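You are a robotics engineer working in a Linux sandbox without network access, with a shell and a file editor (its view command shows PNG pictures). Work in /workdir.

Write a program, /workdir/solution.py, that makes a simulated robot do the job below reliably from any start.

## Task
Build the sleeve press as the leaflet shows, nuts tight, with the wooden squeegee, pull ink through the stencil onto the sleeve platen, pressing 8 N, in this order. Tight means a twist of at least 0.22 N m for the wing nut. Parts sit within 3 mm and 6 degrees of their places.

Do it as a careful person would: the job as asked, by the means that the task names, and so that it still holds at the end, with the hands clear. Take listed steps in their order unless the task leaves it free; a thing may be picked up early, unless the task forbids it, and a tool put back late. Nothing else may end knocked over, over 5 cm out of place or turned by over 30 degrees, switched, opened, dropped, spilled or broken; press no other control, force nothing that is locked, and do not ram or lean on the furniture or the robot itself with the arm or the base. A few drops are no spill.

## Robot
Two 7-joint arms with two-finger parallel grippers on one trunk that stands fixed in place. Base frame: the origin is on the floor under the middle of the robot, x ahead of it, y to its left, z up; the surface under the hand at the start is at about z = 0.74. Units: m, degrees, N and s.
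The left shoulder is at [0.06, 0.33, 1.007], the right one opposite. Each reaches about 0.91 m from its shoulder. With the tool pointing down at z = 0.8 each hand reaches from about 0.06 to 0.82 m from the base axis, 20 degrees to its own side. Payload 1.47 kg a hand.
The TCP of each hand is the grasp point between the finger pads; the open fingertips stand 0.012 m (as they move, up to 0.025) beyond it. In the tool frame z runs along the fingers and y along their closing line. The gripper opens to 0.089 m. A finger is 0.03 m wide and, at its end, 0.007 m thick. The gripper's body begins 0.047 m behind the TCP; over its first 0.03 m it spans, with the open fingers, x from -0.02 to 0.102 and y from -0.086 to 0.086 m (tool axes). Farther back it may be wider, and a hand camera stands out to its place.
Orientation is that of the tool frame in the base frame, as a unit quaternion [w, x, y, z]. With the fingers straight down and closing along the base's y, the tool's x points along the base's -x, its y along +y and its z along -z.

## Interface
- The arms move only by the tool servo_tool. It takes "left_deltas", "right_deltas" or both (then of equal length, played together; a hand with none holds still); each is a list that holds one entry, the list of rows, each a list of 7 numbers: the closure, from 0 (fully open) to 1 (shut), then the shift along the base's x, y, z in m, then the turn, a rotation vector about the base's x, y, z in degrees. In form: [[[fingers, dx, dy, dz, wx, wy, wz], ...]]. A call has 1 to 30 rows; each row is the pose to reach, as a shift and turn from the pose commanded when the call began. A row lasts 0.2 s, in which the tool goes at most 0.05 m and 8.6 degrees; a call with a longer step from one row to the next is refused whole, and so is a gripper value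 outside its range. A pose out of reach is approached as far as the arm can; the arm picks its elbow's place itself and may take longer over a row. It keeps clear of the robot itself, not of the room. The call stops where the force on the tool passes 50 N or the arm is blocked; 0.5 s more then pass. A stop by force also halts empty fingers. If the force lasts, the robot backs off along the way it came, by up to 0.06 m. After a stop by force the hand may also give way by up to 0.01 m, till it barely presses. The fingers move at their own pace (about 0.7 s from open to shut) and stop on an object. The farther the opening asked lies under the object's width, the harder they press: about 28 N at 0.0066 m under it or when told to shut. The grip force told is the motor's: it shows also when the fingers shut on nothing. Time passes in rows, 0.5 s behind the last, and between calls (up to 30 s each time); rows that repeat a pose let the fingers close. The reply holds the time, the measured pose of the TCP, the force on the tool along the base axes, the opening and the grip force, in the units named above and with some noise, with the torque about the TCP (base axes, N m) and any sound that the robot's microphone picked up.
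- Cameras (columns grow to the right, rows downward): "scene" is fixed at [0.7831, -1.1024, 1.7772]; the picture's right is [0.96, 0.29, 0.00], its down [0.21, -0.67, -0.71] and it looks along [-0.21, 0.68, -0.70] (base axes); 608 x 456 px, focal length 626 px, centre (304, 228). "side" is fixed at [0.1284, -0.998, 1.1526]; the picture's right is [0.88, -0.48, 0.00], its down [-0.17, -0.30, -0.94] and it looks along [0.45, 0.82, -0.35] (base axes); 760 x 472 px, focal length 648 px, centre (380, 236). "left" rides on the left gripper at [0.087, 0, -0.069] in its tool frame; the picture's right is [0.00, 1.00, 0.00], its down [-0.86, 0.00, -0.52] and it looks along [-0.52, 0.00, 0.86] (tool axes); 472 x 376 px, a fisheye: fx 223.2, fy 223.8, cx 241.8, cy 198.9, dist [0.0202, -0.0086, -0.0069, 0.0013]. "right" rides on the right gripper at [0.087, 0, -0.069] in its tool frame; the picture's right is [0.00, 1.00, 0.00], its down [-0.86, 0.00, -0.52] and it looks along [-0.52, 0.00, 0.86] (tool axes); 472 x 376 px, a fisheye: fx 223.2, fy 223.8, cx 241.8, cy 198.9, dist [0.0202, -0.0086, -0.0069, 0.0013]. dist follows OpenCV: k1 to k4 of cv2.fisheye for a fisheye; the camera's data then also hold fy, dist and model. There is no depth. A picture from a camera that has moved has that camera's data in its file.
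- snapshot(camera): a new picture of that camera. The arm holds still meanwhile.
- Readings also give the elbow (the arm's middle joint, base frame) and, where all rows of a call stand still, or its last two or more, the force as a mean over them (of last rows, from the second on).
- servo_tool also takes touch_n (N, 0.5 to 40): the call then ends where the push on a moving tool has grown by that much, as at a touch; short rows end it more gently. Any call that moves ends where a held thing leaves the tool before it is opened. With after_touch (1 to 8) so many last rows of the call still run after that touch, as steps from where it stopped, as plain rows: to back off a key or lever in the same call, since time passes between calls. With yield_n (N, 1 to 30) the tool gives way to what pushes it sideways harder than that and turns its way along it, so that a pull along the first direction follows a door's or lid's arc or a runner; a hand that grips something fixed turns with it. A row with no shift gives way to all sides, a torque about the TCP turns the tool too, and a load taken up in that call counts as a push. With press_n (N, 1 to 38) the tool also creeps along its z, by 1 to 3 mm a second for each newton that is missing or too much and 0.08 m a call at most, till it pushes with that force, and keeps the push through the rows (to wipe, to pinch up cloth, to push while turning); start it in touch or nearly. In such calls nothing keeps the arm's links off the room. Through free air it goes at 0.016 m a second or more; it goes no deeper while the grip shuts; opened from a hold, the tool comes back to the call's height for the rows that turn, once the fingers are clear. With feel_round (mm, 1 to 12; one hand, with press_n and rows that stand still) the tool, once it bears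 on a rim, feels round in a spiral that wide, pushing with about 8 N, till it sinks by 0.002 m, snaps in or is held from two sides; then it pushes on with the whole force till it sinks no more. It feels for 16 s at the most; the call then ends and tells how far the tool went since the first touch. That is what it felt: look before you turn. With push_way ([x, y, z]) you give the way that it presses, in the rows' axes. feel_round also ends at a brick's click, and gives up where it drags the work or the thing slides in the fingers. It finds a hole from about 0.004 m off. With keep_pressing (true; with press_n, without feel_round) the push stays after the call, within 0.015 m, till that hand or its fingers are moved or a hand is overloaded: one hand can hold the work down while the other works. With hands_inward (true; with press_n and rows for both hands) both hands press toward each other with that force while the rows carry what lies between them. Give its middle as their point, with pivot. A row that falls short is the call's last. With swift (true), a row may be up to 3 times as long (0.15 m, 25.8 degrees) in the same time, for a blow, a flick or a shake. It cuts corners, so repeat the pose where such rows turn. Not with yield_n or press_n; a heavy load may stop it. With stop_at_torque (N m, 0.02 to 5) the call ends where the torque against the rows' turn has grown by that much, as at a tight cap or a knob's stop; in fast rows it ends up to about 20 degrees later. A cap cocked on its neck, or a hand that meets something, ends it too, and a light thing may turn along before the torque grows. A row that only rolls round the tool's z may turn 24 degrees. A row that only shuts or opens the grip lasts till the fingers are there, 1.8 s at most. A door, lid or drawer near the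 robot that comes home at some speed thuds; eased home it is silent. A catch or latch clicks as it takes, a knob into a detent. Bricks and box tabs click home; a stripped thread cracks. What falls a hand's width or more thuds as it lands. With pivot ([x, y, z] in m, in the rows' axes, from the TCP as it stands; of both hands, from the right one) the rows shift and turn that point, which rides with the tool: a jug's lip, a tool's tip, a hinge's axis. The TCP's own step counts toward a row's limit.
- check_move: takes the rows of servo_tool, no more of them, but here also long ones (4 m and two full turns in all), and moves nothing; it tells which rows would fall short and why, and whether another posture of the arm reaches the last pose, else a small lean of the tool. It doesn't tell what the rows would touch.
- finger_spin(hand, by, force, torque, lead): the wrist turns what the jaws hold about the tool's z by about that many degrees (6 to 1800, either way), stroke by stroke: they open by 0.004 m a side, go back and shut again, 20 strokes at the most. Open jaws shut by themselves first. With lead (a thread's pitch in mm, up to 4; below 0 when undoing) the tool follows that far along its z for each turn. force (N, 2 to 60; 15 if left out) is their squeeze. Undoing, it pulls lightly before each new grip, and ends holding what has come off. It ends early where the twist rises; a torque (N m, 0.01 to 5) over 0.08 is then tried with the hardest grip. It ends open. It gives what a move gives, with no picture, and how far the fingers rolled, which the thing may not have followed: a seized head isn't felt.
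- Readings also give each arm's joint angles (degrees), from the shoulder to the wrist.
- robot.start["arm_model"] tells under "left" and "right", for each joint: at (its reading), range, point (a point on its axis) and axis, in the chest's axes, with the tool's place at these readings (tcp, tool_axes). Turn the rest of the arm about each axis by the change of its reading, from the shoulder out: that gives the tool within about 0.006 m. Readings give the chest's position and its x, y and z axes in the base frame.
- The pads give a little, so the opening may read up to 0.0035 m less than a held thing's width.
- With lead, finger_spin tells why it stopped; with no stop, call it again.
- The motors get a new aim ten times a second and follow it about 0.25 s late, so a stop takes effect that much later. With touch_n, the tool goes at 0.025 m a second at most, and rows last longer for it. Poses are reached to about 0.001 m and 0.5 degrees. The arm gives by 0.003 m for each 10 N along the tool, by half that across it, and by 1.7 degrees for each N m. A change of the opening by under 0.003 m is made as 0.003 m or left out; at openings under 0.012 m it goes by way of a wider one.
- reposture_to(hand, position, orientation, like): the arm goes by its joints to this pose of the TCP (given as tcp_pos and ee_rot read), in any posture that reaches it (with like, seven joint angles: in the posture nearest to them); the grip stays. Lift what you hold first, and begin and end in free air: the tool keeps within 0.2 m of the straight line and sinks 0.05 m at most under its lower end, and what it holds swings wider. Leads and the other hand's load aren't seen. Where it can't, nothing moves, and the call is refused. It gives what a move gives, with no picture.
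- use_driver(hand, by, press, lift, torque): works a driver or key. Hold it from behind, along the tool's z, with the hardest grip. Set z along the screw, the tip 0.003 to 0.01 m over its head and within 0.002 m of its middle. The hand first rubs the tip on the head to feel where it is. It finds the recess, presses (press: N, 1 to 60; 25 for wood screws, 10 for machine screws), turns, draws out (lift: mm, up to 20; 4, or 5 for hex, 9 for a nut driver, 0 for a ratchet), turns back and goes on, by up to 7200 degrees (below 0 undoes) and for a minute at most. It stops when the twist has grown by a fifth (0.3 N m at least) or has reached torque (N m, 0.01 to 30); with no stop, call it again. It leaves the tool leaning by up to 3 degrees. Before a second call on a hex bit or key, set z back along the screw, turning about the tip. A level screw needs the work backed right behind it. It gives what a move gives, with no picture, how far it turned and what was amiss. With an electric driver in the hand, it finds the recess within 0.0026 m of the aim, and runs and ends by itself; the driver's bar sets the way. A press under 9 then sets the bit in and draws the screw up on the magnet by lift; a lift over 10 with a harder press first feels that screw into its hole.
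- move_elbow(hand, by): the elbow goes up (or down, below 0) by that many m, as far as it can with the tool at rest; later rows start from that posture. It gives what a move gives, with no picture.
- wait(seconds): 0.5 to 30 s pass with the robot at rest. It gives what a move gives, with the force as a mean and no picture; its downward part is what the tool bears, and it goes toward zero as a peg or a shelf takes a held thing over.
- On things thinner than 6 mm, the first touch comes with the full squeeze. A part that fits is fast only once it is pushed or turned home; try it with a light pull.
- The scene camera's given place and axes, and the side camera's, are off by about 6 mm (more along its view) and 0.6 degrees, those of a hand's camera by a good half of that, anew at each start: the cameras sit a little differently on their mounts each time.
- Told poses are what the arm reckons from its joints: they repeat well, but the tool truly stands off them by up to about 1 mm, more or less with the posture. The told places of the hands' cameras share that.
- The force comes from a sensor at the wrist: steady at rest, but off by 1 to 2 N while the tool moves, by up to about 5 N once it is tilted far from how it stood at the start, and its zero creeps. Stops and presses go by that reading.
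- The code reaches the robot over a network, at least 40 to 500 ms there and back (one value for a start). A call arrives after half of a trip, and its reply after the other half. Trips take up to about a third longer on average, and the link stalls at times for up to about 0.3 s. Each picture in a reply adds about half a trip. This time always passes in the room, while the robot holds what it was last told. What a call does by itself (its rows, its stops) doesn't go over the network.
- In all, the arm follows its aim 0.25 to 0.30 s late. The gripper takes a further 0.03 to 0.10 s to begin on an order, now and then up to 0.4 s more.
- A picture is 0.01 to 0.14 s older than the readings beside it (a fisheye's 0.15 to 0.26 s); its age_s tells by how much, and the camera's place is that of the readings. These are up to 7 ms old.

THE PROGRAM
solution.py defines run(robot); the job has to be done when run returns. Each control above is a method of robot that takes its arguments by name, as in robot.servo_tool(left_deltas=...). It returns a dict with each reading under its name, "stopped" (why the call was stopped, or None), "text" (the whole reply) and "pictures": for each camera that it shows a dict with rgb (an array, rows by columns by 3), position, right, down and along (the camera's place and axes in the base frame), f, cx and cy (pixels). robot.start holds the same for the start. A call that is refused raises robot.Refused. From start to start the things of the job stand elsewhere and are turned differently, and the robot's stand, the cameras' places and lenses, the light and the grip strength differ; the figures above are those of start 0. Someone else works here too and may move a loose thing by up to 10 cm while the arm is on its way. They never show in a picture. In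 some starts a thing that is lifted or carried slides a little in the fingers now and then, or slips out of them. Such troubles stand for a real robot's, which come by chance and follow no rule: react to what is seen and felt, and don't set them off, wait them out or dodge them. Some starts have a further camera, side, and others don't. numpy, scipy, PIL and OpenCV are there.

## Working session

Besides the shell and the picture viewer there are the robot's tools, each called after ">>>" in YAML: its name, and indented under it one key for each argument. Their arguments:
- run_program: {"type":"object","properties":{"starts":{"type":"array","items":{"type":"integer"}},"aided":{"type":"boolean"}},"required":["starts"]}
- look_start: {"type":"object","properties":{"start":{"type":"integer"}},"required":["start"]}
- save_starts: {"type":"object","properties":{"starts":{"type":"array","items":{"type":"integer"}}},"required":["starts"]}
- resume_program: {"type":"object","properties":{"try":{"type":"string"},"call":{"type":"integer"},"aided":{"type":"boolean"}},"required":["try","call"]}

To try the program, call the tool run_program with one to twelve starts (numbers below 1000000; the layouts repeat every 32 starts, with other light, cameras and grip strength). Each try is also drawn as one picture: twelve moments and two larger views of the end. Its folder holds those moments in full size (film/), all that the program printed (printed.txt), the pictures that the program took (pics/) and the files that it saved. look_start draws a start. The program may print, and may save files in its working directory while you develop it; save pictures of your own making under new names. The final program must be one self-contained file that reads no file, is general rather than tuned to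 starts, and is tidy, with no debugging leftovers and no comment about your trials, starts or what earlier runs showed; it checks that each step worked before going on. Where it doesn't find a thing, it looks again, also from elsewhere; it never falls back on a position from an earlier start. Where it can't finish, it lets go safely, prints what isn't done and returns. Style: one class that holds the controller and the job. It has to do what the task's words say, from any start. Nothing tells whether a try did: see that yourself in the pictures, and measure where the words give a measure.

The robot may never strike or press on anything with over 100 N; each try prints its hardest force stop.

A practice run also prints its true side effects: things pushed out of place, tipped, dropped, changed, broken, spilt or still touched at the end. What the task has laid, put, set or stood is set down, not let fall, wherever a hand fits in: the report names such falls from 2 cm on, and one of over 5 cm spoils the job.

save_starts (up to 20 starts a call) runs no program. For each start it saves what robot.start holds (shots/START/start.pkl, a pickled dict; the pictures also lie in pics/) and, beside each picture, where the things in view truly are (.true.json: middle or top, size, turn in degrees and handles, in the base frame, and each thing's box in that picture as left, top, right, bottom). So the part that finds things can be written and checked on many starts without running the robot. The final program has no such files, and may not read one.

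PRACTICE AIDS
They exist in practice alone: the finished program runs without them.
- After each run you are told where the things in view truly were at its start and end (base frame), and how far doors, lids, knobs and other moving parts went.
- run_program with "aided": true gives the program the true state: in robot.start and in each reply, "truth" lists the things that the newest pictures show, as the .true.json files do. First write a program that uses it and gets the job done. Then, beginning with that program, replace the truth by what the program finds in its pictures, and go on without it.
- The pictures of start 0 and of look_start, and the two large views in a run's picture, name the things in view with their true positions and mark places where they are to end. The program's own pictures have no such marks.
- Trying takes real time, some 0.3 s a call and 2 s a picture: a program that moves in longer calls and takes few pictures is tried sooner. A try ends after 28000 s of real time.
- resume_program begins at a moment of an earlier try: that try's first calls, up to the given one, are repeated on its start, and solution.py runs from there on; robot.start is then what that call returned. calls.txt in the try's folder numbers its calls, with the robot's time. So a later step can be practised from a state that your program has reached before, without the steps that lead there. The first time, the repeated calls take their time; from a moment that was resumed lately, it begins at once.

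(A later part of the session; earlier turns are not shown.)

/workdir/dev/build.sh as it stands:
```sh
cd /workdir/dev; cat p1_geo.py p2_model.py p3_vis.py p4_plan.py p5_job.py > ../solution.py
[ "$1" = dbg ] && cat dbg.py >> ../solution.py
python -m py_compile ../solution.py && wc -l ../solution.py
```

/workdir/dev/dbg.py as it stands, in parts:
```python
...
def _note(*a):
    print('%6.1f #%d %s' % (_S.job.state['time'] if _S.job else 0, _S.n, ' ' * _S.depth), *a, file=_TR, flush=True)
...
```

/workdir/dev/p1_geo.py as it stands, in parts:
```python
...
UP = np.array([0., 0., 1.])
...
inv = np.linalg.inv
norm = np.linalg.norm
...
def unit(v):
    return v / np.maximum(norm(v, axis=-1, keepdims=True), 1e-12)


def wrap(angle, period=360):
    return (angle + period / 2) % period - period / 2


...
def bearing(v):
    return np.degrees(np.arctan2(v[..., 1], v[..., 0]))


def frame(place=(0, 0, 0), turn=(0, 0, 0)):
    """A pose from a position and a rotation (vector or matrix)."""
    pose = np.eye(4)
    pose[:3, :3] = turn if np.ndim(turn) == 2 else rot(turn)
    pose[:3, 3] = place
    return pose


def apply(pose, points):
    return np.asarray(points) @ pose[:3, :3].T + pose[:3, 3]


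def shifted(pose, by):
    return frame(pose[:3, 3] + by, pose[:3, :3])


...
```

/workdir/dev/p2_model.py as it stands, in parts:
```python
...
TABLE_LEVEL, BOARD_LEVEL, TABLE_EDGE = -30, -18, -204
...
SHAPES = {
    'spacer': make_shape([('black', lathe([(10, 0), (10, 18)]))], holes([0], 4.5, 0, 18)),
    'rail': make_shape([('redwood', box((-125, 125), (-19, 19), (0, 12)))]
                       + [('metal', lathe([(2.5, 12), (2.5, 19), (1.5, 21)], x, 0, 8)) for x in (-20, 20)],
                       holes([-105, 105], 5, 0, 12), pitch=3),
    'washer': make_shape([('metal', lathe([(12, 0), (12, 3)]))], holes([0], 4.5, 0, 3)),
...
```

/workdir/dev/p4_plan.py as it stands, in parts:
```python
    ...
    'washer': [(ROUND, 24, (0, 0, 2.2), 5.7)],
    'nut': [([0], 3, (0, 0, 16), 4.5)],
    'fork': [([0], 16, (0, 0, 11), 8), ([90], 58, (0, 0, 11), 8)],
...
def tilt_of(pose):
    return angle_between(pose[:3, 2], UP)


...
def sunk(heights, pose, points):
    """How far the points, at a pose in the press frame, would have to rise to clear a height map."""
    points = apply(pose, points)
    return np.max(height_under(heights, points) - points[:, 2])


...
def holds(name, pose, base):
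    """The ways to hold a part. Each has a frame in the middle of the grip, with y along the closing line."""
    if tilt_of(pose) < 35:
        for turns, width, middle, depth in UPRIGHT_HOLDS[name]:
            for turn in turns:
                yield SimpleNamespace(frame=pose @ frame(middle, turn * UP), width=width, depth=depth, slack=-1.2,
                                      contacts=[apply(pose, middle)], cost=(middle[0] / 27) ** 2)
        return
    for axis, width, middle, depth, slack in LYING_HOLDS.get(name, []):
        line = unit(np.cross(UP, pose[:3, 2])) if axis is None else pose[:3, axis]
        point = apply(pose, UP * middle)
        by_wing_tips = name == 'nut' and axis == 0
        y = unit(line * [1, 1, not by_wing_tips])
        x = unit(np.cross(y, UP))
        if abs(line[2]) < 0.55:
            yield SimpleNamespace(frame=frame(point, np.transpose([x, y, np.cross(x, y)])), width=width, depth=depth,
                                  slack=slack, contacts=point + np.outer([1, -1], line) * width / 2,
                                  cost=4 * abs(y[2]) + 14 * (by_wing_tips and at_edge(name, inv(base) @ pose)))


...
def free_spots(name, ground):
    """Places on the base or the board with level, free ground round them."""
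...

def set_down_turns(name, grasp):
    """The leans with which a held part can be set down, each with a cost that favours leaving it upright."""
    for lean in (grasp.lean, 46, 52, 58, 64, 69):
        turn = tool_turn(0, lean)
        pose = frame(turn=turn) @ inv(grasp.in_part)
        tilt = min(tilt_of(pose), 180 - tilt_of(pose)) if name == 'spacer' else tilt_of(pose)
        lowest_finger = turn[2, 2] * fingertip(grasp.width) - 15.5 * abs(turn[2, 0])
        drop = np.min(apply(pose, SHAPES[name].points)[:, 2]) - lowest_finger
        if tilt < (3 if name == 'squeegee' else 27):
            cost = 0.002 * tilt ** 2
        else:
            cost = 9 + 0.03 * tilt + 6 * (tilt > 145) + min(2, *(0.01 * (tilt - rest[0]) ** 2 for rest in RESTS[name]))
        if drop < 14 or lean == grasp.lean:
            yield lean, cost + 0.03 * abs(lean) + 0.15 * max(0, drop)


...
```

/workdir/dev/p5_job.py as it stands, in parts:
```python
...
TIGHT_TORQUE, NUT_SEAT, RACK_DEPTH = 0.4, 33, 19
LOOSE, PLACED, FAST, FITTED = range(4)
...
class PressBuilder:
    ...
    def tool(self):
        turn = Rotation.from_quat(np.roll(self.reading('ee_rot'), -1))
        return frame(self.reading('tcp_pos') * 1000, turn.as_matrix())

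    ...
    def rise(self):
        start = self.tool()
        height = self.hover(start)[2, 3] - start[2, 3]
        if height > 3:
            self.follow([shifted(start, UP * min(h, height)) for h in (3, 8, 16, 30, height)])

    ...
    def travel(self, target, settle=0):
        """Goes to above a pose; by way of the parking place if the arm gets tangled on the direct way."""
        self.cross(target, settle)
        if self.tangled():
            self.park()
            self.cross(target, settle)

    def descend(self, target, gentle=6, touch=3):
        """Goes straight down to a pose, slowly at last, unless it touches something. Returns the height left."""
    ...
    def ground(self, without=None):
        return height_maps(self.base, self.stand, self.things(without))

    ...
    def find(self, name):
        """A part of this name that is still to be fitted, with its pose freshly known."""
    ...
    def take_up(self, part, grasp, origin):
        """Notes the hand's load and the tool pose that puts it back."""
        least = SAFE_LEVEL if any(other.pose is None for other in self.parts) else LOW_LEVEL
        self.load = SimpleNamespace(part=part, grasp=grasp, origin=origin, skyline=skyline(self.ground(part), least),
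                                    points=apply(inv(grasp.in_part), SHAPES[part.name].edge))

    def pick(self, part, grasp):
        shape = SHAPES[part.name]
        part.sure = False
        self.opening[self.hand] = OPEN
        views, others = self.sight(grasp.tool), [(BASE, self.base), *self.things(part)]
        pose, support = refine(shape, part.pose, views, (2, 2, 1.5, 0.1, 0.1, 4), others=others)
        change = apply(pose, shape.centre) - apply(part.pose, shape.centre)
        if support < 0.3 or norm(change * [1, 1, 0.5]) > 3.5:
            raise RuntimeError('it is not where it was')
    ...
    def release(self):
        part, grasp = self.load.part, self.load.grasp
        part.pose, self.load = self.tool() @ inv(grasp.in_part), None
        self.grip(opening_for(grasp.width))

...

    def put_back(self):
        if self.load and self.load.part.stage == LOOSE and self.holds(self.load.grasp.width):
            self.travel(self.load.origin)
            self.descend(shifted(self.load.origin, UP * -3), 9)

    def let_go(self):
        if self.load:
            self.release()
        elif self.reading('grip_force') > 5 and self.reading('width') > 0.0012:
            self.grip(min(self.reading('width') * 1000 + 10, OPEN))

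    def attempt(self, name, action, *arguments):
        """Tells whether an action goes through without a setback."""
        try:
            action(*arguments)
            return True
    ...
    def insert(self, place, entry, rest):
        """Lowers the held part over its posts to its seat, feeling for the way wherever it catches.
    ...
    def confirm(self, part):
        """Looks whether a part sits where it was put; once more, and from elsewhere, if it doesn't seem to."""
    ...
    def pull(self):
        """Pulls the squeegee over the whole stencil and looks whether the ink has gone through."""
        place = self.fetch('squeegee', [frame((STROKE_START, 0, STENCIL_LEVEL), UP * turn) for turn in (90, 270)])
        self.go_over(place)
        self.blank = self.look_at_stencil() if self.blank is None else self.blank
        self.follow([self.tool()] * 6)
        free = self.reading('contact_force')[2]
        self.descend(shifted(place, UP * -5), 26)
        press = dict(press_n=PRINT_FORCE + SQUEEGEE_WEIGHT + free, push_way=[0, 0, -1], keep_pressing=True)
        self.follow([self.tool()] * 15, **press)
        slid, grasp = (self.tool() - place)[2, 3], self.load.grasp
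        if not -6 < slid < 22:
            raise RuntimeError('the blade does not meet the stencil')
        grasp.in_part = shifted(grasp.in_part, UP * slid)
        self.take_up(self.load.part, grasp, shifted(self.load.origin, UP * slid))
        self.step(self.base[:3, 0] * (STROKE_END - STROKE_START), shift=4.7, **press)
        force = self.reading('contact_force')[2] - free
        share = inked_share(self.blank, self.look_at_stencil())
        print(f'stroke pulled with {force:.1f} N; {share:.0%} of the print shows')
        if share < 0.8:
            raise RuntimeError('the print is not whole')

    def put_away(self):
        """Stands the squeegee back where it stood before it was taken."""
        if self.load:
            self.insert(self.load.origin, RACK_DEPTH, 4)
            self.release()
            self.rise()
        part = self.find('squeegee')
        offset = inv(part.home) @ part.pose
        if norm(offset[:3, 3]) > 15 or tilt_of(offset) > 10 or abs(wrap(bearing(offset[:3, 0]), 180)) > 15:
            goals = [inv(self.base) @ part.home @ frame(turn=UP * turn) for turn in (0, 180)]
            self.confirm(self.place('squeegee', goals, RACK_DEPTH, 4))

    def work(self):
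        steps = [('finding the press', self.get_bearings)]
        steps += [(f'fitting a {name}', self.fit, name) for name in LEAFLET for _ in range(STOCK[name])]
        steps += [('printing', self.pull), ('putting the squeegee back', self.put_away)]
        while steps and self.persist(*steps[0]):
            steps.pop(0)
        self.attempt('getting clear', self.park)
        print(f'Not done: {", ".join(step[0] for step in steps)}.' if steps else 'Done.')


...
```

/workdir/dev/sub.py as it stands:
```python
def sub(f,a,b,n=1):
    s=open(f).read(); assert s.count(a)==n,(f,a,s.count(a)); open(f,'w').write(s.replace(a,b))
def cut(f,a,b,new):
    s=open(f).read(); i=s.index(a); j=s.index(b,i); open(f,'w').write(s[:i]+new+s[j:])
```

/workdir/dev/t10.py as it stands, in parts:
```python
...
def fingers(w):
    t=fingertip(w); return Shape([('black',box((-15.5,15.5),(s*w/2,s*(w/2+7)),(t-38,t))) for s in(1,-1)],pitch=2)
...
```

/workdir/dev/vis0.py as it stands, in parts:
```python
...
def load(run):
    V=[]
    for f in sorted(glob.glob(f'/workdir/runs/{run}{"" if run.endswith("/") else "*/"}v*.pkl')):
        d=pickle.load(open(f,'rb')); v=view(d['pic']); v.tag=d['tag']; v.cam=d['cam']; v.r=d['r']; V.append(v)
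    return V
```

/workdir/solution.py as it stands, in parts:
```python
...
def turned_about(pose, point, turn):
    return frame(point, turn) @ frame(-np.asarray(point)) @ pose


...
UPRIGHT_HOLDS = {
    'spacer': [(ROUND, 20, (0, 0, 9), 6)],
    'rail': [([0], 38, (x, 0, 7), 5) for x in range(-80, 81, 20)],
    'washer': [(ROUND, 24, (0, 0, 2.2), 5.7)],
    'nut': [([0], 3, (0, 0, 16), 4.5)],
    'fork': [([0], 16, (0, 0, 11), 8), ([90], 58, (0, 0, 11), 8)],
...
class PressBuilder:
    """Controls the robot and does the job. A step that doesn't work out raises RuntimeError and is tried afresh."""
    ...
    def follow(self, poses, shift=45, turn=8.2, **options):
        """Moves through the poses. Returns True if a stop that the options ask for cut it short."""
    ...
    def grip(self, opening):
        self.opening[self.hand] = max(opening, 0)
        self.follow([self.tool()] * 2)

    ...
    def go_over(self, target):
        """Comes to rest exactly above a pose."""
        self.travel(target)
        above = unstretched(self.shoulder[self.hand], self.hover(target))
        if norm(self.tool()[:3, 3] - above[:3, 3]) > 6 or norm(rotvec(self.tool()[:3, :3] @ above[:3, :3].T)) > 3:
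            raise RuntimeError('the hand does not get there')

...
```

```bash
cd /workdir/dev; python3 - <<'E'
from sub import *
f='p4_plan.py'
sub(f,"""    'nut': [([0], 3, (0, 0, 16), 4.5)],""","""    'nut': [([0], 3, (0, 0, 16), 4.5), ([90], 38, (0, 0, 15), 6)],""")
sub(f,"""            for turn in turns:
                yield SimpleNamespace(frame=pose @ frame(middle, turn * UP), width=width, depth=depth, slack=-1.2,
                                      contacts=[apply(pose, middle)], cost=(middle[0] / 27) ** 2)
""","""            for turn in turns:
                by_wing_tips = name == 'nut' and turn > 0
                yield SimpleNamespace(frame=pose @ frame(middle, turn * UP), width=width, depth=depth, slack=-1.2,
                                      contacts=[apply(pose, middle)], cost=(middle[0] / 27) ** 2 + 12 * by_wing_tips)
""")
sub(f,"""def set_down_turns(name, grasp):""",'''def off_edge(name, pose, ground):
    """A small shift that takes a part in from the board's edge, if there is room for it."""
    place = (ground.back @ pose)[:3, 3]
    shift = ground.base[:3, :2] @ (np.clip(place[:2], (-130, -420), (130, 420)) - place[:2])
    shift = unit(shift) * min(norm(shift), 25)
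    return shift * (sunk(ground.wide, ground.back @ shifted(pose, shift), SHAPES[name].edge) < 4)


def set_down_turns(name, grasp):''')
f='p5_job.py'
sub(f,'''    def pick(self, part, grasp):''','''    def allow_for(self, slide):
        """Notes that the load has slid down in the fingers."""
        grasp, origin = self.load.grasp, shifted(self.load.origin, UP * slide)
        grasp.in_part = grasp.in_part @ inv(self.load.origin) @ origin
        self.take_up(self.load.part, grasp, origin)

    def pick(self, part, grasp):''')
cut(f,'''    def put_back(self):''','''    def let_go(self):''','''    def put_back(self):
        """Lowers the load to where it came from; away from the table's edge if it has slid so far that it may fall."""
        if not self.load or self.load.part.stage > LOOSE or not self.holds(self.load.grasp.width):
            return
        part, start = self.load.part, (self.load.origin @ inv(self.load.grasp.in_part))[:3, 3]
        self.travel(self.load.origin)
        slide = self.descend(shifted(self.load.origin, UP * -3), 9) - 3
        spots = [spot for spot in free_spots(part.name, self.ground(part)) if inland(self.base, spot)]
        if slide > 9 and spots and not inland(self.base, start):
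            self.allow_for(slide)
            place = shifted(self.load.origin, min(spots - start, key=norm))
            self.travel(place)
            self.descend(shifted(place, UP * -(slide + 3)), slide + 9)

''')
sub(f,'''        slid, grasp = (self.tool() - place)[2, 3], self.load.grasp
        if not -6 < slid < 22:
            raise RuntimeError('the blade does not meet the stencil')
        grasp.in_part = shifted(grasp.in_part, UP * slid)
        self.take_up(self.load.part, grasp, shifted(self.load.origin, UP * slid))
''','''        slide = (self.tool() - place)[2, 3]
        if not -6 < slide < 22:
            raise RuntimeError('the blade does not meet the stencil')
        self.allow_for(slide)
''')
cut(f,'''    def put_away(self):''','''    def work(self):''','''    def put_away(self):
        """Stands the squeegee back where it stood before it was taken, but not on the very edge of the board."""
        if load := self.load:
            pose = load.origin @ inv(load.grasp.in_part)
            load.origin = shifted(load.origin, off_edge('squeegee', pose, self.ground(load.part)))
            self.insert(load.origin, RACK_DEPTH, 4)
            self.release()
            self.rise()
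        part = self.find('squeegee')
        home = shifted(part.home, off_edge('squeegee', part.home, self.ground(part)))
        offset = inv(home) @ part.pose
        if norm(offset[:3, 3]) > 15 or tilt_of(offset) > 10 or abs(wrap(bearing(offset[:3, 0]), 180)) > 15:
            goals = [inv(self.base) @ home @ frame(turn=UP * turn) for turn in (0, 180)]
            self.confirm(self.place('squeegee', goals, RACK_DEPTH, 4))

''')
sub('p4_plan.py','''def off_edge(name''','''def inland(base, place):
    """Whether a part that topples at a place stays on the table."""
    return apply(inv(base), place)[0] > TABLE_EDGE + 135


def off_edge(name''')
E
grep -n "def at_edge" -A8 p*.py; cat p3_vis.py | grep -n "^def " 
```

```text
p3_vis.py:339:def at_edge(name, pose):
p3_vis.py-340-    """Whether a part at a pose in the press frame lies at an edge of the board or the base."""
p3_vis.py-341-    return bool(np.ptp(ground_level(apply(pose, SHAPES[name].points)[:, None] + box((-4, 4), (-4, 4), [0]))))
p3_vis.py-342-
p3_vis.py-343-
p3_vis.py-344-def freedoms(name, pose, ground):
p3_vis.py-345-    """How far a fit may move a resting part, each with a doubt: it can tilt only where something may prop it up."""
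p3_vis.py-346-    give = {'nut': 2, 'washer': 0.5}.get(name, 0.05)
p3_vis.py-347-    uneven = np.ptp(height_under(ground.narrow, apply(ground.back @ pose, SHAPES[name].edge))) > 1
5:def make_view(picture, mount=np.eye(4)):
17:def project(view, points, pose=None):
25:def pixel_rays(view):
33:def paint(canvas, pixels, value, margin=0):
41:def sample(image, pixels):
50:def match_edges(shape, pose, view, reach, others=()):
78:def misfit(match, pose, camera=None):
82:def robust_step(errors, values, weights, spread, scale):
95:def edge_support(matches):
101:def refine(shape, pose, views, spread=(5, 5, 2, 10, 10, 10), reaches=(4, 3, 2, 2, 1.5), others=()):
116:def calibrate(views, base, mount, height_spread, reaches):
135:def plane_grid(centre, half, pitch):
141:def colour_features(view):
145:def find_base(views, level):
173:def backdrop(view, base):
185:def colour_chances(view, base):
211:def find_stand(views, base):
231:def evidence(view, base, colour, others):
259:def colour_view(view, seen):
266:def silhouettes(shape, pose, eye, centre, half, pitch):
277:def sharpness(view, point):
283:def overlap(shape, pose, views, maps):
301:def resting(shape, foot, tilt, roll, yaw):
307:def guesses(name, views, maps, foot, reach):
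331:def levels_at(place, name, ground):
339:def at_edge(name, pose):
344:def freedoms(name, pose, ground):
352:def settled(name, pose, ground):
360:def hot_spots(name, views, maps, ground, near, reach):
385:def locate(name, views, ground, near=None, reach=0, expected=()):
422:def stencil_patch(view, screen):
428:def inked_share(before, after):
```

```bash
cd /workdir/dev; cp variant_nat.txt variant.py; cat >> variant.py <<'E'

_SLIDE = {513: (30, 18, 20), 521: (34, 20, 28), 523: (15, 0, 10), 524: (5, 0, 0), 535: (0, 0, 0), 541: (20, -15, -20), 542: (30, 0, 0), 543: (4, 0, 12), 520: (14, 8, 8), 538: (12, 0, 0), 545: (0, 0, 0), 553: (0, 0, 0)}
if _START % 2: UPRIGHT_HOLDS['nut'] = UPRIGHT_HOLDS['nut'][1:]
_pull0 = PressBuilder.pull
def _pull(self):
    _pull0(self)
    dz, dx, a = _SLIDE[_START]
    if dz:
        load = self.load; o = load.origin; self.go_over(o); self.descend(shifted(o, -UP * 2), 8)
        self.load = None; self.grip(33); T = shifted(self.tool(), UP * dz + o[:3, 0] * dx); tip = apply(T, UP * 20)
        self.follow([T, turned_about(T, tip, T[:3, 1] * a)], shift=8); self.grip(12); self.load = load
        self.follow([shifted(self.tool(), UP * 50), shifted(T, UP * 50), shifted(T, UP * 50 + self.base[:3, 0] * 60)], shift=15); _note('SLID', dz, dx, a)
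PressBuilder.pull = _pull
E
cat variant_nat.txt | head -3; bash build.sh dbg
```

```text
ATTEMPTS = 9; _CAP = 3200
_attempt0 = PressBuilder.attempt
_out = []
1951 ../solution.py
```

>>> run_program:
  starts: [513,521,523,524,535,541,542,543,520,538,545,553]
  aided: true

```text
start 513: the program ran to its end; ended at 1901 s after 981 calls; force stops 0; side effects: none; picture: runs/039_start513/film.png
truly, at the start (base frame, m): rail spacer middle [0.478, -0.277, 0.761], turned -113.0 degrees; rail washer middle [0.631, -0.355, 0.762], turned -90.0 degrees; rail spacer middle [0.377, -0.357, 0.749], turned 99.0 degrees; rail washer middle [0.631, -0.411, 0.762], turned -90.0 degrees; register rail middle [0.696, -0.295, 0.762], turned -90.0 degrees; platen riser middle [0.571, -0.287, 0.761], turned -90.0 degrees; sleeve platen middle [0.571, -0.198, 0.758], turned -90.0 degrees; sleeve screen middle [0.615, 0.365, 0.769], turned -90.0 degrees; wing nut middle [0.401, -0.156, 0.75], turned 68.0 degrees; screen pad middle [0.412, -0.088, 0.767], turned -41.0 degrees; wing nut middle [0.454, -0.425, 0.76], turned 32.0 degrees; screen pad middle [0.525, 0.198, 0.767], turned -39.0 degrees; register fork middle [0.417, 0.394, 0.76], turned 101.0 degrees; wooden squeegee middle [0.407, 0.305, 0.789], turned 85.0 degrees; press base middle [0.571, 0.01, 0.783], turned -90.0 degrees; press board middle [0.571, 0.01, 0.755], turned -90.0 degrees
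truly, at the end (base frame, m): rail spacer middle [0.677, -0.095, 0.779], turned -102.0 degrees; rail washer middle [0.677, -0.095, 0.801], turned -89.0 degrees; rail spacer middle [0.677, 0.115, 0.779], turned -160.0 degrees; rail washer middle [0.677, 0.115, 0.801], turned -35.0 degrees; register rail middle [0.676, 0.01, 0.798], turned 90.0 degrees; platen riser middle [0.568, 0.01, 0.779], turned -90.0 degrees; sleeve platen middle [0.567, 0.01, 0.793], turned -90.0 degrees; sleeve screen middle [0.576, 0.009, 0.809], turned -90.0 degrees; wing nut middle [0.677, -0.095, 0.813], turned 174.0 degrees; screen pad middle [0.463, 0.065, 0.792], turned -40.0 degrees; wing nut middle [0.677, 0.115, 0.813], turned 107.0 degrees; screen pad middle [0.463, -0.045, 0.792], turned -111.0 degrees; register fork middle [0.676, 0.01, 0.811], turned -91.0 degrees; wooden squeegee middle [0.433, 0.303, 0.789], turned 85.0 degrees
wing nut tightened with 0.49 N m
wing nut tightened with 0.42 N m
stroke pulled with 8.1 N; 98% of the print shows
spacer:. away:.
t=1901 calls=981 pics=174 cpu=79 mem=274

start 521: the program ran to its end; ended at 2038 s after 1057 calls; force stops 0; side effects: none; picture: runs/039_start521/film.png
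truly, at the start (base frame, m): rail spacer middle [0.375, -0.327, 0.761], turned 94.0 degrees; rail washer middle [0.581, -0.305, 0.762], turned -90.0 degrees; rail spacer middle [0.406, -0.13, 0.761], turned -76.0 degrees; rail washer middle [0.581, -0.361, 0.762], turned -90.0 degrees; register rail middle [0.646, -0.245, 0.762], turned -90.0 degrees; platen riser middle [0.489, -0.247, 0.761], turned -110.0 degrees; sleeve platen middle [0.521, -0.148, 0.758], turned -90.0 degrees; sleeve screen middle [0.565, 0.415, 0.769], turned -90.0 degrees; wing nut middle [0.419, -0.342, 0.76], turned 111.0 degrees; screen pad middle [0.359, 0.041, 0.767], turned -166.0 degrees; wing nut middle [0.387, -0.266, 0.76], turned 29.0 degrees; screen pad middle [0.504, 0.242, 0.767], turned 147.0 degrees; register fork middle [0.4, 0.393, 0.76], turned -143.0 degrees; wooden squeegee middle [0.363, 0.289, 0.789], turned -140.0 degrees; press base middle [0.521, 0.06, 0.783], turned -90.0 degrees; press board middle [0.521, 0.06, 0.755], turned -90.0 degrees
truly, at the end (base frame, m): rail spacer middle [0.626, 0.166, 0.779], turned 130.0 degrees; rail washer middle [0.625, -0.044, 0.802], turned -91.0 degrees; rail spacer middle [0.626, -0.044, 0.779], turned -95.0 degrees; register rail middle [0.626, 0.061, 0.798], turned -90.0 degrees; platen riser middle [0.517, 0.061, 0.779], turned -90.0 degrees; sleeve platen middle [0.515, 0.061, 0.793], turned -90.0 degrees; sleeve screen middle [0.525, 0.06, 0.809], turned -90.0 degrees; wing nut middle [0.625, 0.165, 0.813], turned -25.0 degrees; screen pad middle [0.411, 0.005, 0.792], turned -160.0 degrees; wing nut middle [0.625, -0.045, 0.813], turned 83.0 degrees; screen pad middle [0.411, 0.115, 0.792], turned 63.0 degrees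; register fork middle [0.626, 0.061, 0.812], turned 90.0 degrees; wooden squeegee middle [0.39, 0.288, 0.789], turned 41.0 degrees; red t-shirt middle [0.56, -0.637, 0.766], its own corners (two of the hem, then the upper outer ends) [[0.553, -0.655, 0.741], [0.611, -0.621, 0.741], [0.647, -0.599, 0.745], [0.487, -0.703, 0.741]], the middle of its top edge [0.675, -0.636, 0.741], 24% lying open
wing nut tightened with 0.48 N m
wing nut tightened with 0.45 N m
stroke pulled with 8.7 N; 92% of the print shows
spacer:. nut:......
t=2038 calls=1057 pics=200 cpu=112 mem=274

start 523: the program ran to its end; ended at 1670 s after 918 calls; force stops 0; side effects: none; picture: runs/039_start523/film.png
truly, at the start (base frame, m): rail spacer middle [0.67, -0.306, 0.749], turned 86.0 degrees; rail washer middle [0.531, -0.305, 0.762], turned -90.0 degrees; rail spacer middle [0.314, -0.004, 0.761], turned 89.0 degrees; rail washer middle [0.531, -0.361, 0.762], turned -90.0 degrees; register rail middle [0.596, -0.245, 0.762], turned -90.0 degrees; platen riser middle [0.502, -0.26, 0.761], turned 88.0 degrees; sleeve platen middle [0.471, -0.148, 0.758], turned -90.0 degrees; sleeve screen middle [0.515, 0.415, 0.769], turned -90.0 degrees; wing nut middle [0.417, -0.333, 0.76], turned 85.0 degrees; screen pad middle [0.306, 0.393, 0.767], turned -107.0 degrees; wing nut middle [0.379, -0.299, 0.76], turned 105.0 degrees; screen pad middle [0.428, 0.3, 0.767], turned 145.0 degrees; register fork middle [0.441, 0.233, 0.76], turned 18.0 degrees; wooden squeegee middle [0.31, 0.249, 0.789], turned -53.0 degrees; press base middle [0.471, 0.06, 0.783], turned -90.0 degrees; press board middle [0.471, 0.06, 0.755], turned -90.0 degrees
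truly, at the end (base frame, m): rail spacer middle [0.576, 0.165, 0.779], turned 123.0 degrees; rail washer middle [0.575, -0.045, 0.801], turned -83.0 degrees; rail spacer middle [0.576, -0.045, 0.779], turned 93.0 degrees; rail washer middle [0.576, 0.164, 0.801], turned -61.0 degrees; register rail middle [0.576, 0.059, 0.798], turned -90.0 degrees; platen riser middle [0.467, 0.06, 0.779], turned 90.0 degrees; sleeve platen middle [0.467, 0.059, 0.793], turned -90.0 degrees; sleeve screen middle [0.476, 0.059, 0.809], turned -91.0 degrees; wing nut middle [0.576, 0.165, 0.813], turned -84.0 degrees; screen pad middle [0.362, 0.115, 0.792], turned 117.0 degrees; wing nut middle [0.576, -0.045, 0.813], turned 12.0 degrees; screen pad middle [0.362, 0.005, 0.792], turned 99.0 degrees; register fork middle [0.576, 0.059, 0.811], turned -90.0 degrees; wooden squeegee middle [0.337, 0.249, 0.789], turned -53.0 degrees; red t-shirt middle [0.51, -0.637, 0.766], its own corners (two of the hem, then the upper outer ends) [[0.503, -0.655, 0.741], [0.561, -0.621, 0.741], [0.597, -0.599, 0.745], [0.437, -0.703, 0.741]], the middle of its top edge [0.625, -0.636, 0.741], 24% lying open
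wing nut tightened with 0.43 N m
wing nut tightened with 0.51 N m
stroke pulled with 7.4 N; 98% of the print shows
away:.
t=1670 calls=918 pics=158 cpu=67 mem=274

start 524: the program ran to its end; ended at 1912 s after 1032 calls; force stops 0; side effects: none; picture: runs/039_start524/film.png
truly, at the start (base frame, m): rail spacer middle [0.466, -0.464, 0.761], turned 90.0 degrees; rail washer middle [0.581, -0.405, 0.762], turned -90.0 degrees; rail spacer middle [0.431, -0.4, 0.761], turned 157.0 degrees; rail washer middle [0.581, -0.461, 0.762], turned -90.0 degrees; register rail middle [0.646, -0.345, 0.762], turned -90.0 degrees; platen riser middle [0.521, -0.337, 0.761], turned -90.0 degrees; sleeve platen middle [0.521, -0.248, 0.758], turned -90.0 degrees; sleeve screen middle [0.565, 0.315, 0.769], turned -90.0 degrees; wing nut middle [0.498, -0.378, 0.76], turned 10.0 degrees; screen pad middle [0.357, 0.097, 0.767], turned 18.0 degrees; wing nut middle [0.371, -0.408, 0.76], turned -157.0 degrees; screen pad middle [0.46, 0.178, 0.767], turned 68.0 degrees; register fork middle [0.377, 0.306, 0.76], turned -96.0 degrees; wooden squeegee middle [0.371, 0.387, 0.789], turned -16.0 degrees; press base middle [0.521, -0.04, 0.783], turned -90.0 degrees; press board middle [0.521, -0.04, 0.755], turned -90.0 degrees
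truly, at the end (base frame, m): rail spacer middle [0.626, 0.064, 0.779], turned 38.0 degrees; rail washer middle [0.626, -0.147, 0.802], turned -92.0 degrees; rail spacer middle [0.626, -0.147, 0.779], turned 157.0 degrees; rail washer middle [0.626, 0.063, 0.802], turned -86.0 degrees; register rail middle [0.626, -0.042, 0.798], turned -90.0 degrees; platen riser middle [0.517, -0.042, 0.779], turned -90.0 degrees; sleeve platen middle [0.517, -0.042, 0.793], turned -90.0 degrees; sleeve screen middle [0.525, -0.041, 0.809], turned -90.0 degrees; wing nut middle [0.625, -0.146, 0.813], turned -121.0 degrees; screen pad middle [0.411, -0.096, 0.792], turned 168.0 degrees; wing nut middle [0.626, 0.064, 0.813], turned -126.0 degrees; screen pad middle [0.411, 0.014, 0.792], turned -127.0 degrees; register fork middle [0.625, -0.042, 0.812], turned 90.0 degrees; wooden squeegee middle [0.392, 0.379, 0.789], turned -17.0 degrees
wing nut tightened with 0.47 N m
wing nut tightened with 0.49 N m
stroke pulled with 8.1 N; 93% of the print shows
spacer:. nut:. fork:. screen:. away:.
t=1912 calls=1032 pics=188 cpu=88 mem=274

start 535: the program ran to its end; ended at 1748 s after 912 calls; force stops 0; side effects: none; picture: runs/039_start535/film.png
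truly, at the start (base frame, m): rail spacer middle [0.382, -0.129, 0.749], turned 87.0 degrees; rail washer middle [0.631, -0.305, 0.762], turned -90.0 degrees; rail spacer middle [0.435, -0.305, 0.761], turned 166.0 degrees; rail washer middle [0.631, -0.361, 0.762], turned -90.0 degrees; register rail middle [0.786, -0.256, 0.759], turned -2.0 degrees; platen riser middle [0.571, -0.237, 0.761], turned -90.0 degrees; sleeve platen middle [0.571, -0.148, 0.758], turned -90.0 degrees; sleeve screen middle [0.615, 0.415, 0.769], turned -90.0 degrees; wing nut middle [0.528, -0.384, 0.76], turned 0.0 degrees; screen pad middle [0.464, 0.417, 0.767], turned -63.0 degrees; wing nut middle [0.451, -0.397, 0.749], turned -139.0 degrees; screen pad middle [0.409, 0.344, 0.767], turned 97.0 degrees; register fork middle [0.568, 0.276, 0.76], turned -111.0 degrees; wooden squeegee middle [0.44, 0.507, 0.789], turned -20.0 degrees; press base middle [0.571, 0.06, 0.783], turned -90.0 degrees; press board middle [0.571, 0.06, 0.755], turned -90.0 degrees
truly, at the end (base frame, m): rail spacer middle [0.677, 0.165, 0.779], turned -87.0 degrees; rail washer middle [0.676, -0.044, 0.801], turned -87.0 degrees; rail spacer middle [0.676, -0.045, 0.779], turned 160.0 degrees; rail washer middle [0.676, 0.164, 0.802], turned -60.0 degrees; register rail middle [0.676, 0.061, 0.798], turned 90.0 degrees; platen riser middle [0.567, 0.061, 0.779], turned -90.0 degrees; sleeve platen middle [0.567, 0.06, 0.793], turned -90.0 degrees; sleeve screen middle [0.575, 0.06, 0.809], turned -90.0 degrees; wing nut middle [0.676, -0.045, 0.813], turned 164.0 degrees; screen pad middle [0.462, 0.115, 0.792], turned 82.0 degrees; wing nut middle [0.676, 0.165, 0.813], turned -114.0 degrees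; screen pad middle [0.462, 0.005, 0.792], turned -85.0 degrees; register fork middle [0.676, 0.061, 0.812], turned -90.0 degrees; wooden squeegee middle [0.443, 0.482, 0.789], turned -20.0 degrees
wing nut tightened with 0.42 N m
wing nut tightened with 0.44 N m
stroke pulled with 7.3 N; 98% of the print shows

t=1748 calls=912 pics=168 cpu=72 mem=273

start 541: the program ran to its end; ended at 1569 s after 963 calls; force stops 0; side effects: none; picture: runs/039_start541/film.png
truly, at the start (base frame, m): rail spacer middle [0.271, -0.141, 0.761], turned 71.0 degrees; rail washer middle [0.481, -0.305, 0.762], turned -90.0 degrees; rail spacer middle [0.425, -0.371, 0.761], turned -8.0 degrees; rail washer middle [0.481, -0.361, 0.762], turned -90.0 degrees; register rail middle [0.631, -0.267, 0.759], turned -145.0 degrees; platen riser middle [0.35, -0.322, 0.761], turned 22.0 degrees; sleeve platen middle [0.421, -0.148, 0.758], turned -90.0 degrees; sleeve screen middle [0.465, 0.415, 0.769], turned -90.0 degrees; wing nut middle [0.275, -0.397, 0.75], turned 130.0 degrees; screen pad middle [0.408, 0.28, 0.767], turned 8.0 degrees; wing nut middle [0.336, -0.218, 0.76], turned -55.0 degrees; screen pad middle [0.355, 0.298, 0.767], turned -2.0 degrees; register fork middle [0.323, 0.407, 0.76], turned -70.0 degrees; wooden squeegee middle [0.26, 0.252, 0.789], turned -155.0 degrees; press base middle [0.421, 0.06, 0.783], turned -90.0 degrees; press board middle [0.421, 0.06, 0.755], turned -90.0 degrees
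truly, at the end (base frame, m): rail spacer middle [0.525, -0.046, 0.779], turned 75.0 degrees; rail washer middle [0.525, -0.046, 0.801], turned -91.0 degrees; rail spacer middle [0.526, 0.164, 0.779], turned -12.0 degrees; register rail middle [0.526, 0.06, 0.798], turned -90.0 degrees; platen riser middle [0.416, 0.059, 0.779], turned 90.0 degrees; sleeve platen middle [0.417, 0.059, 0.793], turned -91.0 degrees; sleeve screen middle [0.426, 0.059, 0.809], turned -90.0 degrees; wing nut middle [0.526, 0.164, 0.813], turned -146.0 degrees; screen pad middle [0.311, 0.005, 0.792], turned 52.0 degrees; wing nut middle [0.525, -0.046, 0.813], turned -16.0 degrees; screen pad middle [0.312, 0.115, 0.792], turned 51.0 degrees; register fork middle [0.526, 0.06, 0.811], turned 90.0 degrees; wooden squeegee middle [0.285, 0.25, 0.789], turned -155.0 degrees; red t-shirt middle [0.46, -0.637, 0.766], its own corners (two of the hem, then the upper outer ends) [[0.452, -0.655, 0.741], [0.511, -0.621, 0.741], [0.547, -0.599, 0.745], [0.387, -0.703, 0.741]], the middle of its top edge [0.575, -0.637, 0.741], 24% lying open
wing nut tightened with 0.42 N m
wing nut tightened with 0.55 N m
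stroke pulled with 8.1 N; 96% of the print shows
pull:. away:.
t=1569 calls=963 pics=172 cpu=88 mem=274

start 542: the program ran to its end; ended at 1505 s after 897 calls; force stops 0; side effects: none; picture: runs/039_start542/film.png
truly, at the start (base frame, m): rail spacer middle [0.365, -0.318, 0.761], turned 133.0 degrees; rail washer middle [0.581, -0.355, 0.762], turned -90.0 degrees; rail spacer middle [0.543, -0.348, 0.761], turned -41.0 degrees; rail washer middle [0.581, -0.411, 0.762], turned -90.0 degrees; register rail middle [0.646, -0.295, 0.762], turned -90.0 degrees; platen riser middle [0.521, -0.287, 0.761], turned -90.0 degrees; sleeve platen middle [0.521, -0.198, 0.758], turned -90.0 degrees; sleeve screen middle [0.565, 0.365, 0.769], turned -90.0 degrees; wing nut middle [0.391, -0.432, 0.758], turned 126.0 degrees; screen pad middle [0.354, -0.056, 0.767], turned -169.0 degrees; wing nut middle [0.462, -0.408, 0.76], turned 131.0 degrees; screen pad middle [0.357, 0.432, 0.767], turned 177.0 degrees; register fork middle [0.475, 0.185, 0.76], turned -20.0 degrees; wooden squeegee middle [0.369, 0.19, 0.789], turned 0.0 degrees; press base middle [0.521, 0.01, 0.783], turned -90.0 degrees; press board middle [0.521, 0.01, 0.755], turned -90.0 degrees
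truly, at the end (base frame, m): rail spacer middle [0.625, -0.095, 0.779], turned 125.0 degrees; rail washer middle [0.626, -0.096, 0.801], turned -92.0 degrees; rail spacer middle [0.626, 0.114, 0.779], turned -6.0 degrees; rail washer middle [0.626, 0.114, 0.802], turned -60.0 degrees; register rail middle [0.626, 0.01, 0.798], turned -90.0 degrees; platen riser middle [0.517, 0.009, 0.779], turned -90.0 degrees; sleeve platen middle [0.516, 0.009, 0.793], turned -90.0 degrees; sleeve screen middle [0.525, 0.01, 0.809], turned -90.0 degrees; wing nut middle [0.626, 0.114, 0.813], turned -97.0 degrees; screen pad middle [0.412, 0.065, 0.792], turned 52.0 degrees; wing nut middle [0.625, -0.095, 0.813], turned 103.0 degrees; screen pad middle [0.411, -0.045, 0.792], turned 80.0 degrees; register fork middle [0.626, 0.01, 0.812], turned -90.0 degrees; wooden squeegee middle [0.393, 0.189, 0.789], turned 1.0 degrees; red t-shirt middle [0.56, -0.687, 0.766], its own corners (two of the hem, then the upper outer ends) [[0.553, -0.705, 0.741], [0.611, -0.671, 0.741], [0.647, -0.649, 0.745], [0.487, -0.753, 0.741]], the middle of its top edge [0.675, -0.686, 0.741], 24% lying open
wing nut tightened with 0.42 N m
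wing nut tightened with 0.46 N m
stroke pulled with 7.1 N; 100% of the print shows
pad:. away:.
t=1505 calls=897 pics=158 cpu=74 mem=275

start 543: the program ran to its end; ended at 1458 s after 860 calls; force stops 0; side effects: none; picture: runs/039_start543/film.png
truly, at the start (base frame, m): rail spacer middle [0.347, -0.192, 0.761], turned 75.0 degrees; rail washer middle [0.531, -0.305, 0.762], turned -90.0 degrees; rail spacer middle [0.462, -0.288, 0.761], turned 30.0 degrees; rail washer middle [0.531, -0.361, 0.762], turned -90.0 degrees; register rail middle [0.596, -0.245, 0.762], turned -90.0 degrees; platen riser middle [0.438, -0.384, 0.761], turned 101.0 degrees; sleeve platen middle [0.471, -0.148, 0.758], turned -90.0 degrees; sleeve screen middle [0.515, 0.415, 0.769], turned -90.0 degrees; wing nut middle [0.423, -0.233, 0.76], turned 5.0 degrees; screen pad middle [0.291, 0.449, 0.755], turned -176.0 degrees; wing nut middle [0.333, -0.297, 0.76], turned -114.0 degrees; screen pad middle [0.402, 0.229, 0.767], turned 73.0 degrees; register fork middle [0.413, 0.304, 0.76], turned 177.0 degrees; wooden squeegee middle [0.326, 0.395, 0.789], turned -8.0 degrees; press base middle [0.471, 0.06, 0.783], turned -90.0 degrees; press board middle [0.471, 0.06, 0.755], turned -90.0 degrees
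truly, at the end (base frame, m): rail spacer middle [0.575, -0.045, 0.779], turned 67.0 degrees; rail washer middle [0.575, -0.044, 0.802], turned -89.0 degrees; rail spacer middle [0.576, 0.165, 0.779], turned 60.0 degrees; rail washer middle [0.575, 0.165, 0.801], turned -59.0 degrees; register rail middle [0.576, 0.06, 0.798], turned -90.0 degrees; platen riser middle [0.467, 0.061, 0.779], turned 90.0 degrees; sleeve platen middle [0.467, 0.061, 0.793], turned -90.0 degrees; sleeve screen middle [0.475, 0.06, 0.809], turned -90.0 degrees; wing nut middle [0.575, -0.045, 0.813], turned -93.0 degrees; screen pad middle [0.362, 0.115, 0.792], turned 142.0 degrees; wing nut middle [0.576, 0.165, 0.813], turned 96.0 degrees; screen pad middle [0.361, 0.005, 0.792], turned 83.0 degrees; register fork middle [0.576, 0.06, 0.812], turned 90.0 degrees; wooden squeegee middle [0.333, 0.396, 0.789], turned -7.0 degrees; red t-shirt middle [0.51, -0.637, 0.766], its own corners (two of the hem, then the upper outer ends) [[0.502, -0.655, 0.741], [0.561, -0.621, 0.741], [0.597, -0.599, 0.745], [0.437, -0.703, 0.741]], the middle of its top edge [0.625, -0.637, 0.741], 24% lying open
wing nut tightened with 0.52 N m
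wing nut tightened with 0.63 N m
stroke pulled with 8.0 N; 97% of the print shows
away:.
t=1458 calls=860 pics=147 cpu=63 mem=274

start 520: the program ran to its end; ended at 1683 s after 969 calls; force stops 0; side effects: none; picture: runs/039_start520/film.png
truly, at the start (base frame, m): rail spacer middle [0.499, -0.426, 0.761], turned -132.0 degrees; rail washer middle [0.631, -0.355, 0.762], turned -90.0 degrees; rail spacer middle [0.518, -0.334, 0.761], turned -163.0 degrees; rail washer middle [0.631, -0.411, 0.762], turned -90.0 degrees; register rail middle [0.758, -0.269, 0.761], turned 3.0 degrees; platen riser middle [0.423, -0.359, 0.761], turned 173.0 degrees; sleeve platen middle [0.498, -0.203, 0.758], turned 88.0 degrees; sleeve screen middle [0.615, 0.365, 0.769], turned -90.0 degrees; wing nut middle [0.57, -0.313, 0.76], turned -50.0 degrees; screen pad middle [0.408, 0.288, 0.767], turned -170.0 degrees; wing nut middle [0.616, -0.169, 0.76], turned 154.0 degrees; screen pad middle [0.477, 0.395, 0.767], turned -116.0 degrees; register fork middle [0.432, 0.208, 0.76], turned -90.0 degrees; wooden squeegee middle [0.611, 0.22, 0.789], turned -90.0 degrees; press base middle [0.571, 0.01, 0.783], turned -90.0 degrees; press board middle [0.571, 0.01, 0.755], turned -90.0 degrees
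truly, at the end (base frame, m): rail spacer middle [0.676, 0.116, 0.779], turned -129.0 degrees; rail washer middle [0.676, -0.094, 0.801], turned -91.0 degrees; rail spacer middle [0.676, -0.095, 0.779], turned -148.0 degrees; rail washer middle [0.676, 0.116, 0.801], turned -128.0 degrees; register rail middle [0.675, 0.012, 0.798], turned 90.0 degrees; platen riser middle [0.567, 0.011, 0.779], turned 90.0 degrees; sleeve platen middle [0.567, 0.01, 0.793], turned 90.0 degrees; sleeve screen middle [0.575, 0.011, 0.809], turned -90.0 degrees; wing nut middle [0.676, 0.116, 0.813], turned 164.0 degrees; screen pad middle [0.462, -0.044, 0.792], turned 106.0 degrees; wing nut middle [0.676, -0.094, 0.813], turned 155.0 degrees; screen pad middle [0.462, 0.066, 0.792], turned 98.0 degrees; register fork middle [0.675, 0.012, 0.811], turned 89.0 degrees; wooden squeegee middle [0.612, 0.236, 0.789], turned -91.0 degrees
wing nut tightened with 0.64 N m
wing nut tightened with 0.46 N m
stroke pulled with 8.0 N; 96% of the print shows
spacer:. riser:. away:.
t=1682 calls=969 pics=160 cpu=80 mem=275

start 538: the program ran to its end; ended at 1902 s after 1004 calls; force stops 0; side effects: none; picture: runs/039_start538/film.png
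truly, at the start (base frame, m): rail spacer middle [0.495, -0.432, 0.761], turned 110.0 degrees; rail washer middle [0.631, -0.355, 0.762], turned -90.0 degrees; rail spacer middle [0.451, -0.434, 0.761], turned -95.0 degrees; rail washer middle [0.631, -0.411, 0.762], turned -90.0 degrees; register rail middle [0.696, -0.295, 0.762], turned -90.0 degrees; platen riser middle [0.571, -0.287, 0.761], turned -90.0 degrees; sleeve platen middle [0.536, -0.214, 0.758], turned 90.0 degrees; sleeve screen middle [0.615, 0.365, 0.769], turned -90.0 degrees; wing nut middle [0.566, -0.437, 0.76], turned 24.0 degrees; screen pad middle [0.519, 0.261, 0.767], turned -14.0 degrees; wing nut middle [0.547, -0.376, 0.76], turned -15.0 degrees; screen pad middle [0.429, 0.307, 0.767], turned -138.0 degrees; register fork middle [0.416, 0.367, 0.76], turned -99.0 degrees; wooden squeegee middle [0.522, 0.467, 0.777], turned -1.0 degrees; press base middle [0.571, 0.01, 0.783], turned -90.0 degrees; press board middle [0.571, 0.01, 0.755], turned -90.0 degrees
truly, at the end (base frame, m): rail spacer middle [0.676, -0.095, 0.779], turned 112.0 degrees; rail washer middle [0.676, -0.095, 0.802], turned -91.0 degrees; rail spacer middle [0.676, 0.115, 0.779], turned -125.0 degrees; rail washer middle [0.676, 0.115, 0.801], turned -60.0 degrees; register rail middle [0.675, 0.011, 0.798], turned -90.0 degrees; platen riser middle [0.567, 0.01, 0.779], turned -90.0 degrees; sleeve platen middle [0.566, 0.01, 0.793], turned 90.0 degrees; sleeve screen middle [0.575, 0.01, 0.809], turned -90.0 degrees; wing nut middle [0.676, 0.115, 0.813], turned 154.0 degrees; screen pad middle [0.461, -0.045, 0.792], turned 56.0 degrees; wing nut middle [0.675, -0.095, 0.813], turned -127.0 degrees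; screen pad middle [0.462, 0.065, 0.792], turned 96.0 degrees; register fork middle [0.675, 0.011, 0.812], turned -90.0 degrees; wooden squeegee middle [0.531, 0.468, 0.777], turned -2.0 degrees
wing nut tightened with 0.62 N m
wing nut tightened with 0.65 N m
stroke pulled with 7.9 N; 99% of the print shows
stroke pulled with 8.2 N; 99% of the print shows
rail:. platen:... pull:. away:.
t=1902 calls=1004 pics=186 cpu=97 mem=272

start 545: the program ran to its end; ended at 1526 s after 870 calls; force stops 0; side effects: none; picture: runs/039_start545/film.png
truly, at the start (base frame, m): rail spacer middle [0.478, -0.277, 0.761], turned -113.0 degrees; rail washer middle [0.631, -0.355, 0.762], turned -90.0 degrees; rail spacer middle [0.377, -0.357, 0.749], turned 99.0 degrees; rail washer middle [0.631, -0.411, 0.762], turned -90.0 degrees; register rail middle [0.696, -0.295, 0.762], turned -90.0 degrees; platen riser middle [0.571, -0.287, 0.761], turned -90.0 degrees; sleeve platen middle [0.571, -0.198, 0.758], turned -90.0 degrees; sleeve screen middle [0.615, 0.365, 0.769], turned -90.0 degrees; wing nut middle [0.401, -0.156, 0.75], turned 68.0 degrees; screen pad middle [0.412, -0.087, 0.767], turned -41.0 degrees; wing nut middle [0.454, -0.425, 0.76], turned 32.0 degrees; screen pad middle [0.525, 0.198, 0.767], turned -39.0 degrees; register fork middle [0.417, 0.395, 0.76], turned 101.0 degrees; wooden squeegee middle [0.407, 0.305, 0.789], turned 85.0 degrees; press base middle [0.571, 0.01, 0.783], turned -90.0 degrees; press board middle [0.571, 0.01, 0.755], turned -90.0 degrees
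truly, at the end (base frame, m): rail spacer middle [0.676, -0.094, 0.779], turned -110.0 degrees; rail washer middle [0.676, -0.095, 0.801], turned -112.0 degrees; rail spacer middle [0.675, 0.116, 0.779], turned -121.0 degrees; rail washer middle [0.675, 0.116, 0.801], turned -128.0 degrees; register rail middle [0.676, 0.01, 0.798], turned -90.0 degrees; platen riser middle [0.567, 0.01, 0.779], turned -90.0 degrees; sleeve platen middle [0.566, 0.011, 0.793], turned -90.0 degrees; sleeve screen middle [0.575, 0.01, 0.809], turned -90.0 degrees; wing nut middle [0.675, -0.094, 0.813], turned 123.0 degrees; screen pad middle [0.461, 0.065, 0.792], turned -54.0 degrees; wing nut middle [0.675, 0.116, 0.813], turned 164.0 degrees; screen pad middle [0.461, -0.045, 0.792], turned -107.0 degrees; register fork middle [0.676, 0.01, 0.811], turned 90.0 degrees; wooden squeegee middle [0.434, 0.305, 0.789], turned 84.0 degrees
wing nut tightened with 0.46 N m
wing nut tightened with 0.46 N m
stroke pulled with 7.6 N; 98% of the print shows

t=1526 calls=870 pics=160 cpu=79 mem=274

start 553: the program ran to its end; ended at 1537 s after 867 calls; force stops 0; side effects: none; picture: runs/039_start553/film.png
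truly, at the start (base frame, m): rail spacer middle [0.375, -0.327, 0.761], turned 94.0 degrees; rail washer middle [0.581, -0.305, 0.762], turned -90.0 degrees; rail spacer middle [0.406, -0.13, 0.761], turned -76.0 degrees; rail washer middle [0.581, -0.361, 0.762], turned -90.0 degrees; register rail middle [0.646, -0.245, 0.762], turned -90.0 degrees; platen riser middle [0.489, -0.247, 0.761], turned -110.0 degrees; sleeve platen middle [0.521, -0.148, 0.758], turned -90.0 degrees; sleeve screen middle [0.565, 0.415, 0.769], turned -90.0 degrees; wing nut middle [0.419, -0.342, 0.76], turned 111.0 degrees; screen pad middle [0.359, 0.041, 0.767], turned -166.0 degrees; wing nut middle [0.387, -0.266, 0.76], turned 29.0 degrees; screen pad middle [0.504, 0.242, 0.767], turned 147.0 degrees; register fork middle [0.4, 0.393, 0.76], turned -143.0 degrees; wooden squeegee middle [0.363, 0.289, 0.789], turned -140.0 degrees; press base middle [0.521, 0.06, 0.783], turned -90.0 degrees; press board middle [0.521, 0.06, 0.755], turned -90.0 degrees
truly, at the end (base frame, m): rail spacer middle [0.626, 0.166, 0.779], turned -131.0 degrees; rail washer middle [0.626, -0.044, 0.801], turned -90.0 degrees; rail spacer middle [0.627, -0.045, 0.779], turned -84.0 degrees; rail washer middle [0.625, 0.167, 0.802], turned -26.0 degrees; register rail middle [0.627, 0.06, 0.798], turned -90.0 degrees; platen riser middle [0.518, 0.06, 0.779], turned -90.0 degrees; sleeve platen middle [0.517, 0.06, 0.793], turned -91.0 degrees; sleeve screen middle [0.525, 0.059, 0.809], turned -90.0 degrees; wing nut middle [0.626, 0.166, 0.813], turned 177.0 degrees; screen pad middle [0.412, 0.005, 0.792], turned -170.0 degrees; wing nut middle [0.626, -0.044, 0.813], turned 13.0 degrees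; screen pad middle [0.412, 0.115, 0.792], turned 73.0 degrees; register fork middle [0.627, 0.06, 0.812], turned 90.0 degrees; wooden squeegee middle [0.386, 0.291, 0.789], turned -140.0 degrees; red t-shirt middle [0.56, -0.637, 0.766], its own corners (two of the hem, then the upper outer ends) [[0.553, -0.655, 0.741], [0.611, -0.621, 0.741], [0.647, -0.599, 0.745], [0.487, -0.703, 0.741]], the middle of its top edge [0.675, -0.636, 0.741], 24% lying open
wing nut tightened with 0.41 N m
wing nut tightened with 0.52 N m
stroke pulled with 7.4 N; 99% of the print shows
rail:.
t=1537 calls=867 pics=154 cpu=68 mem=275
```

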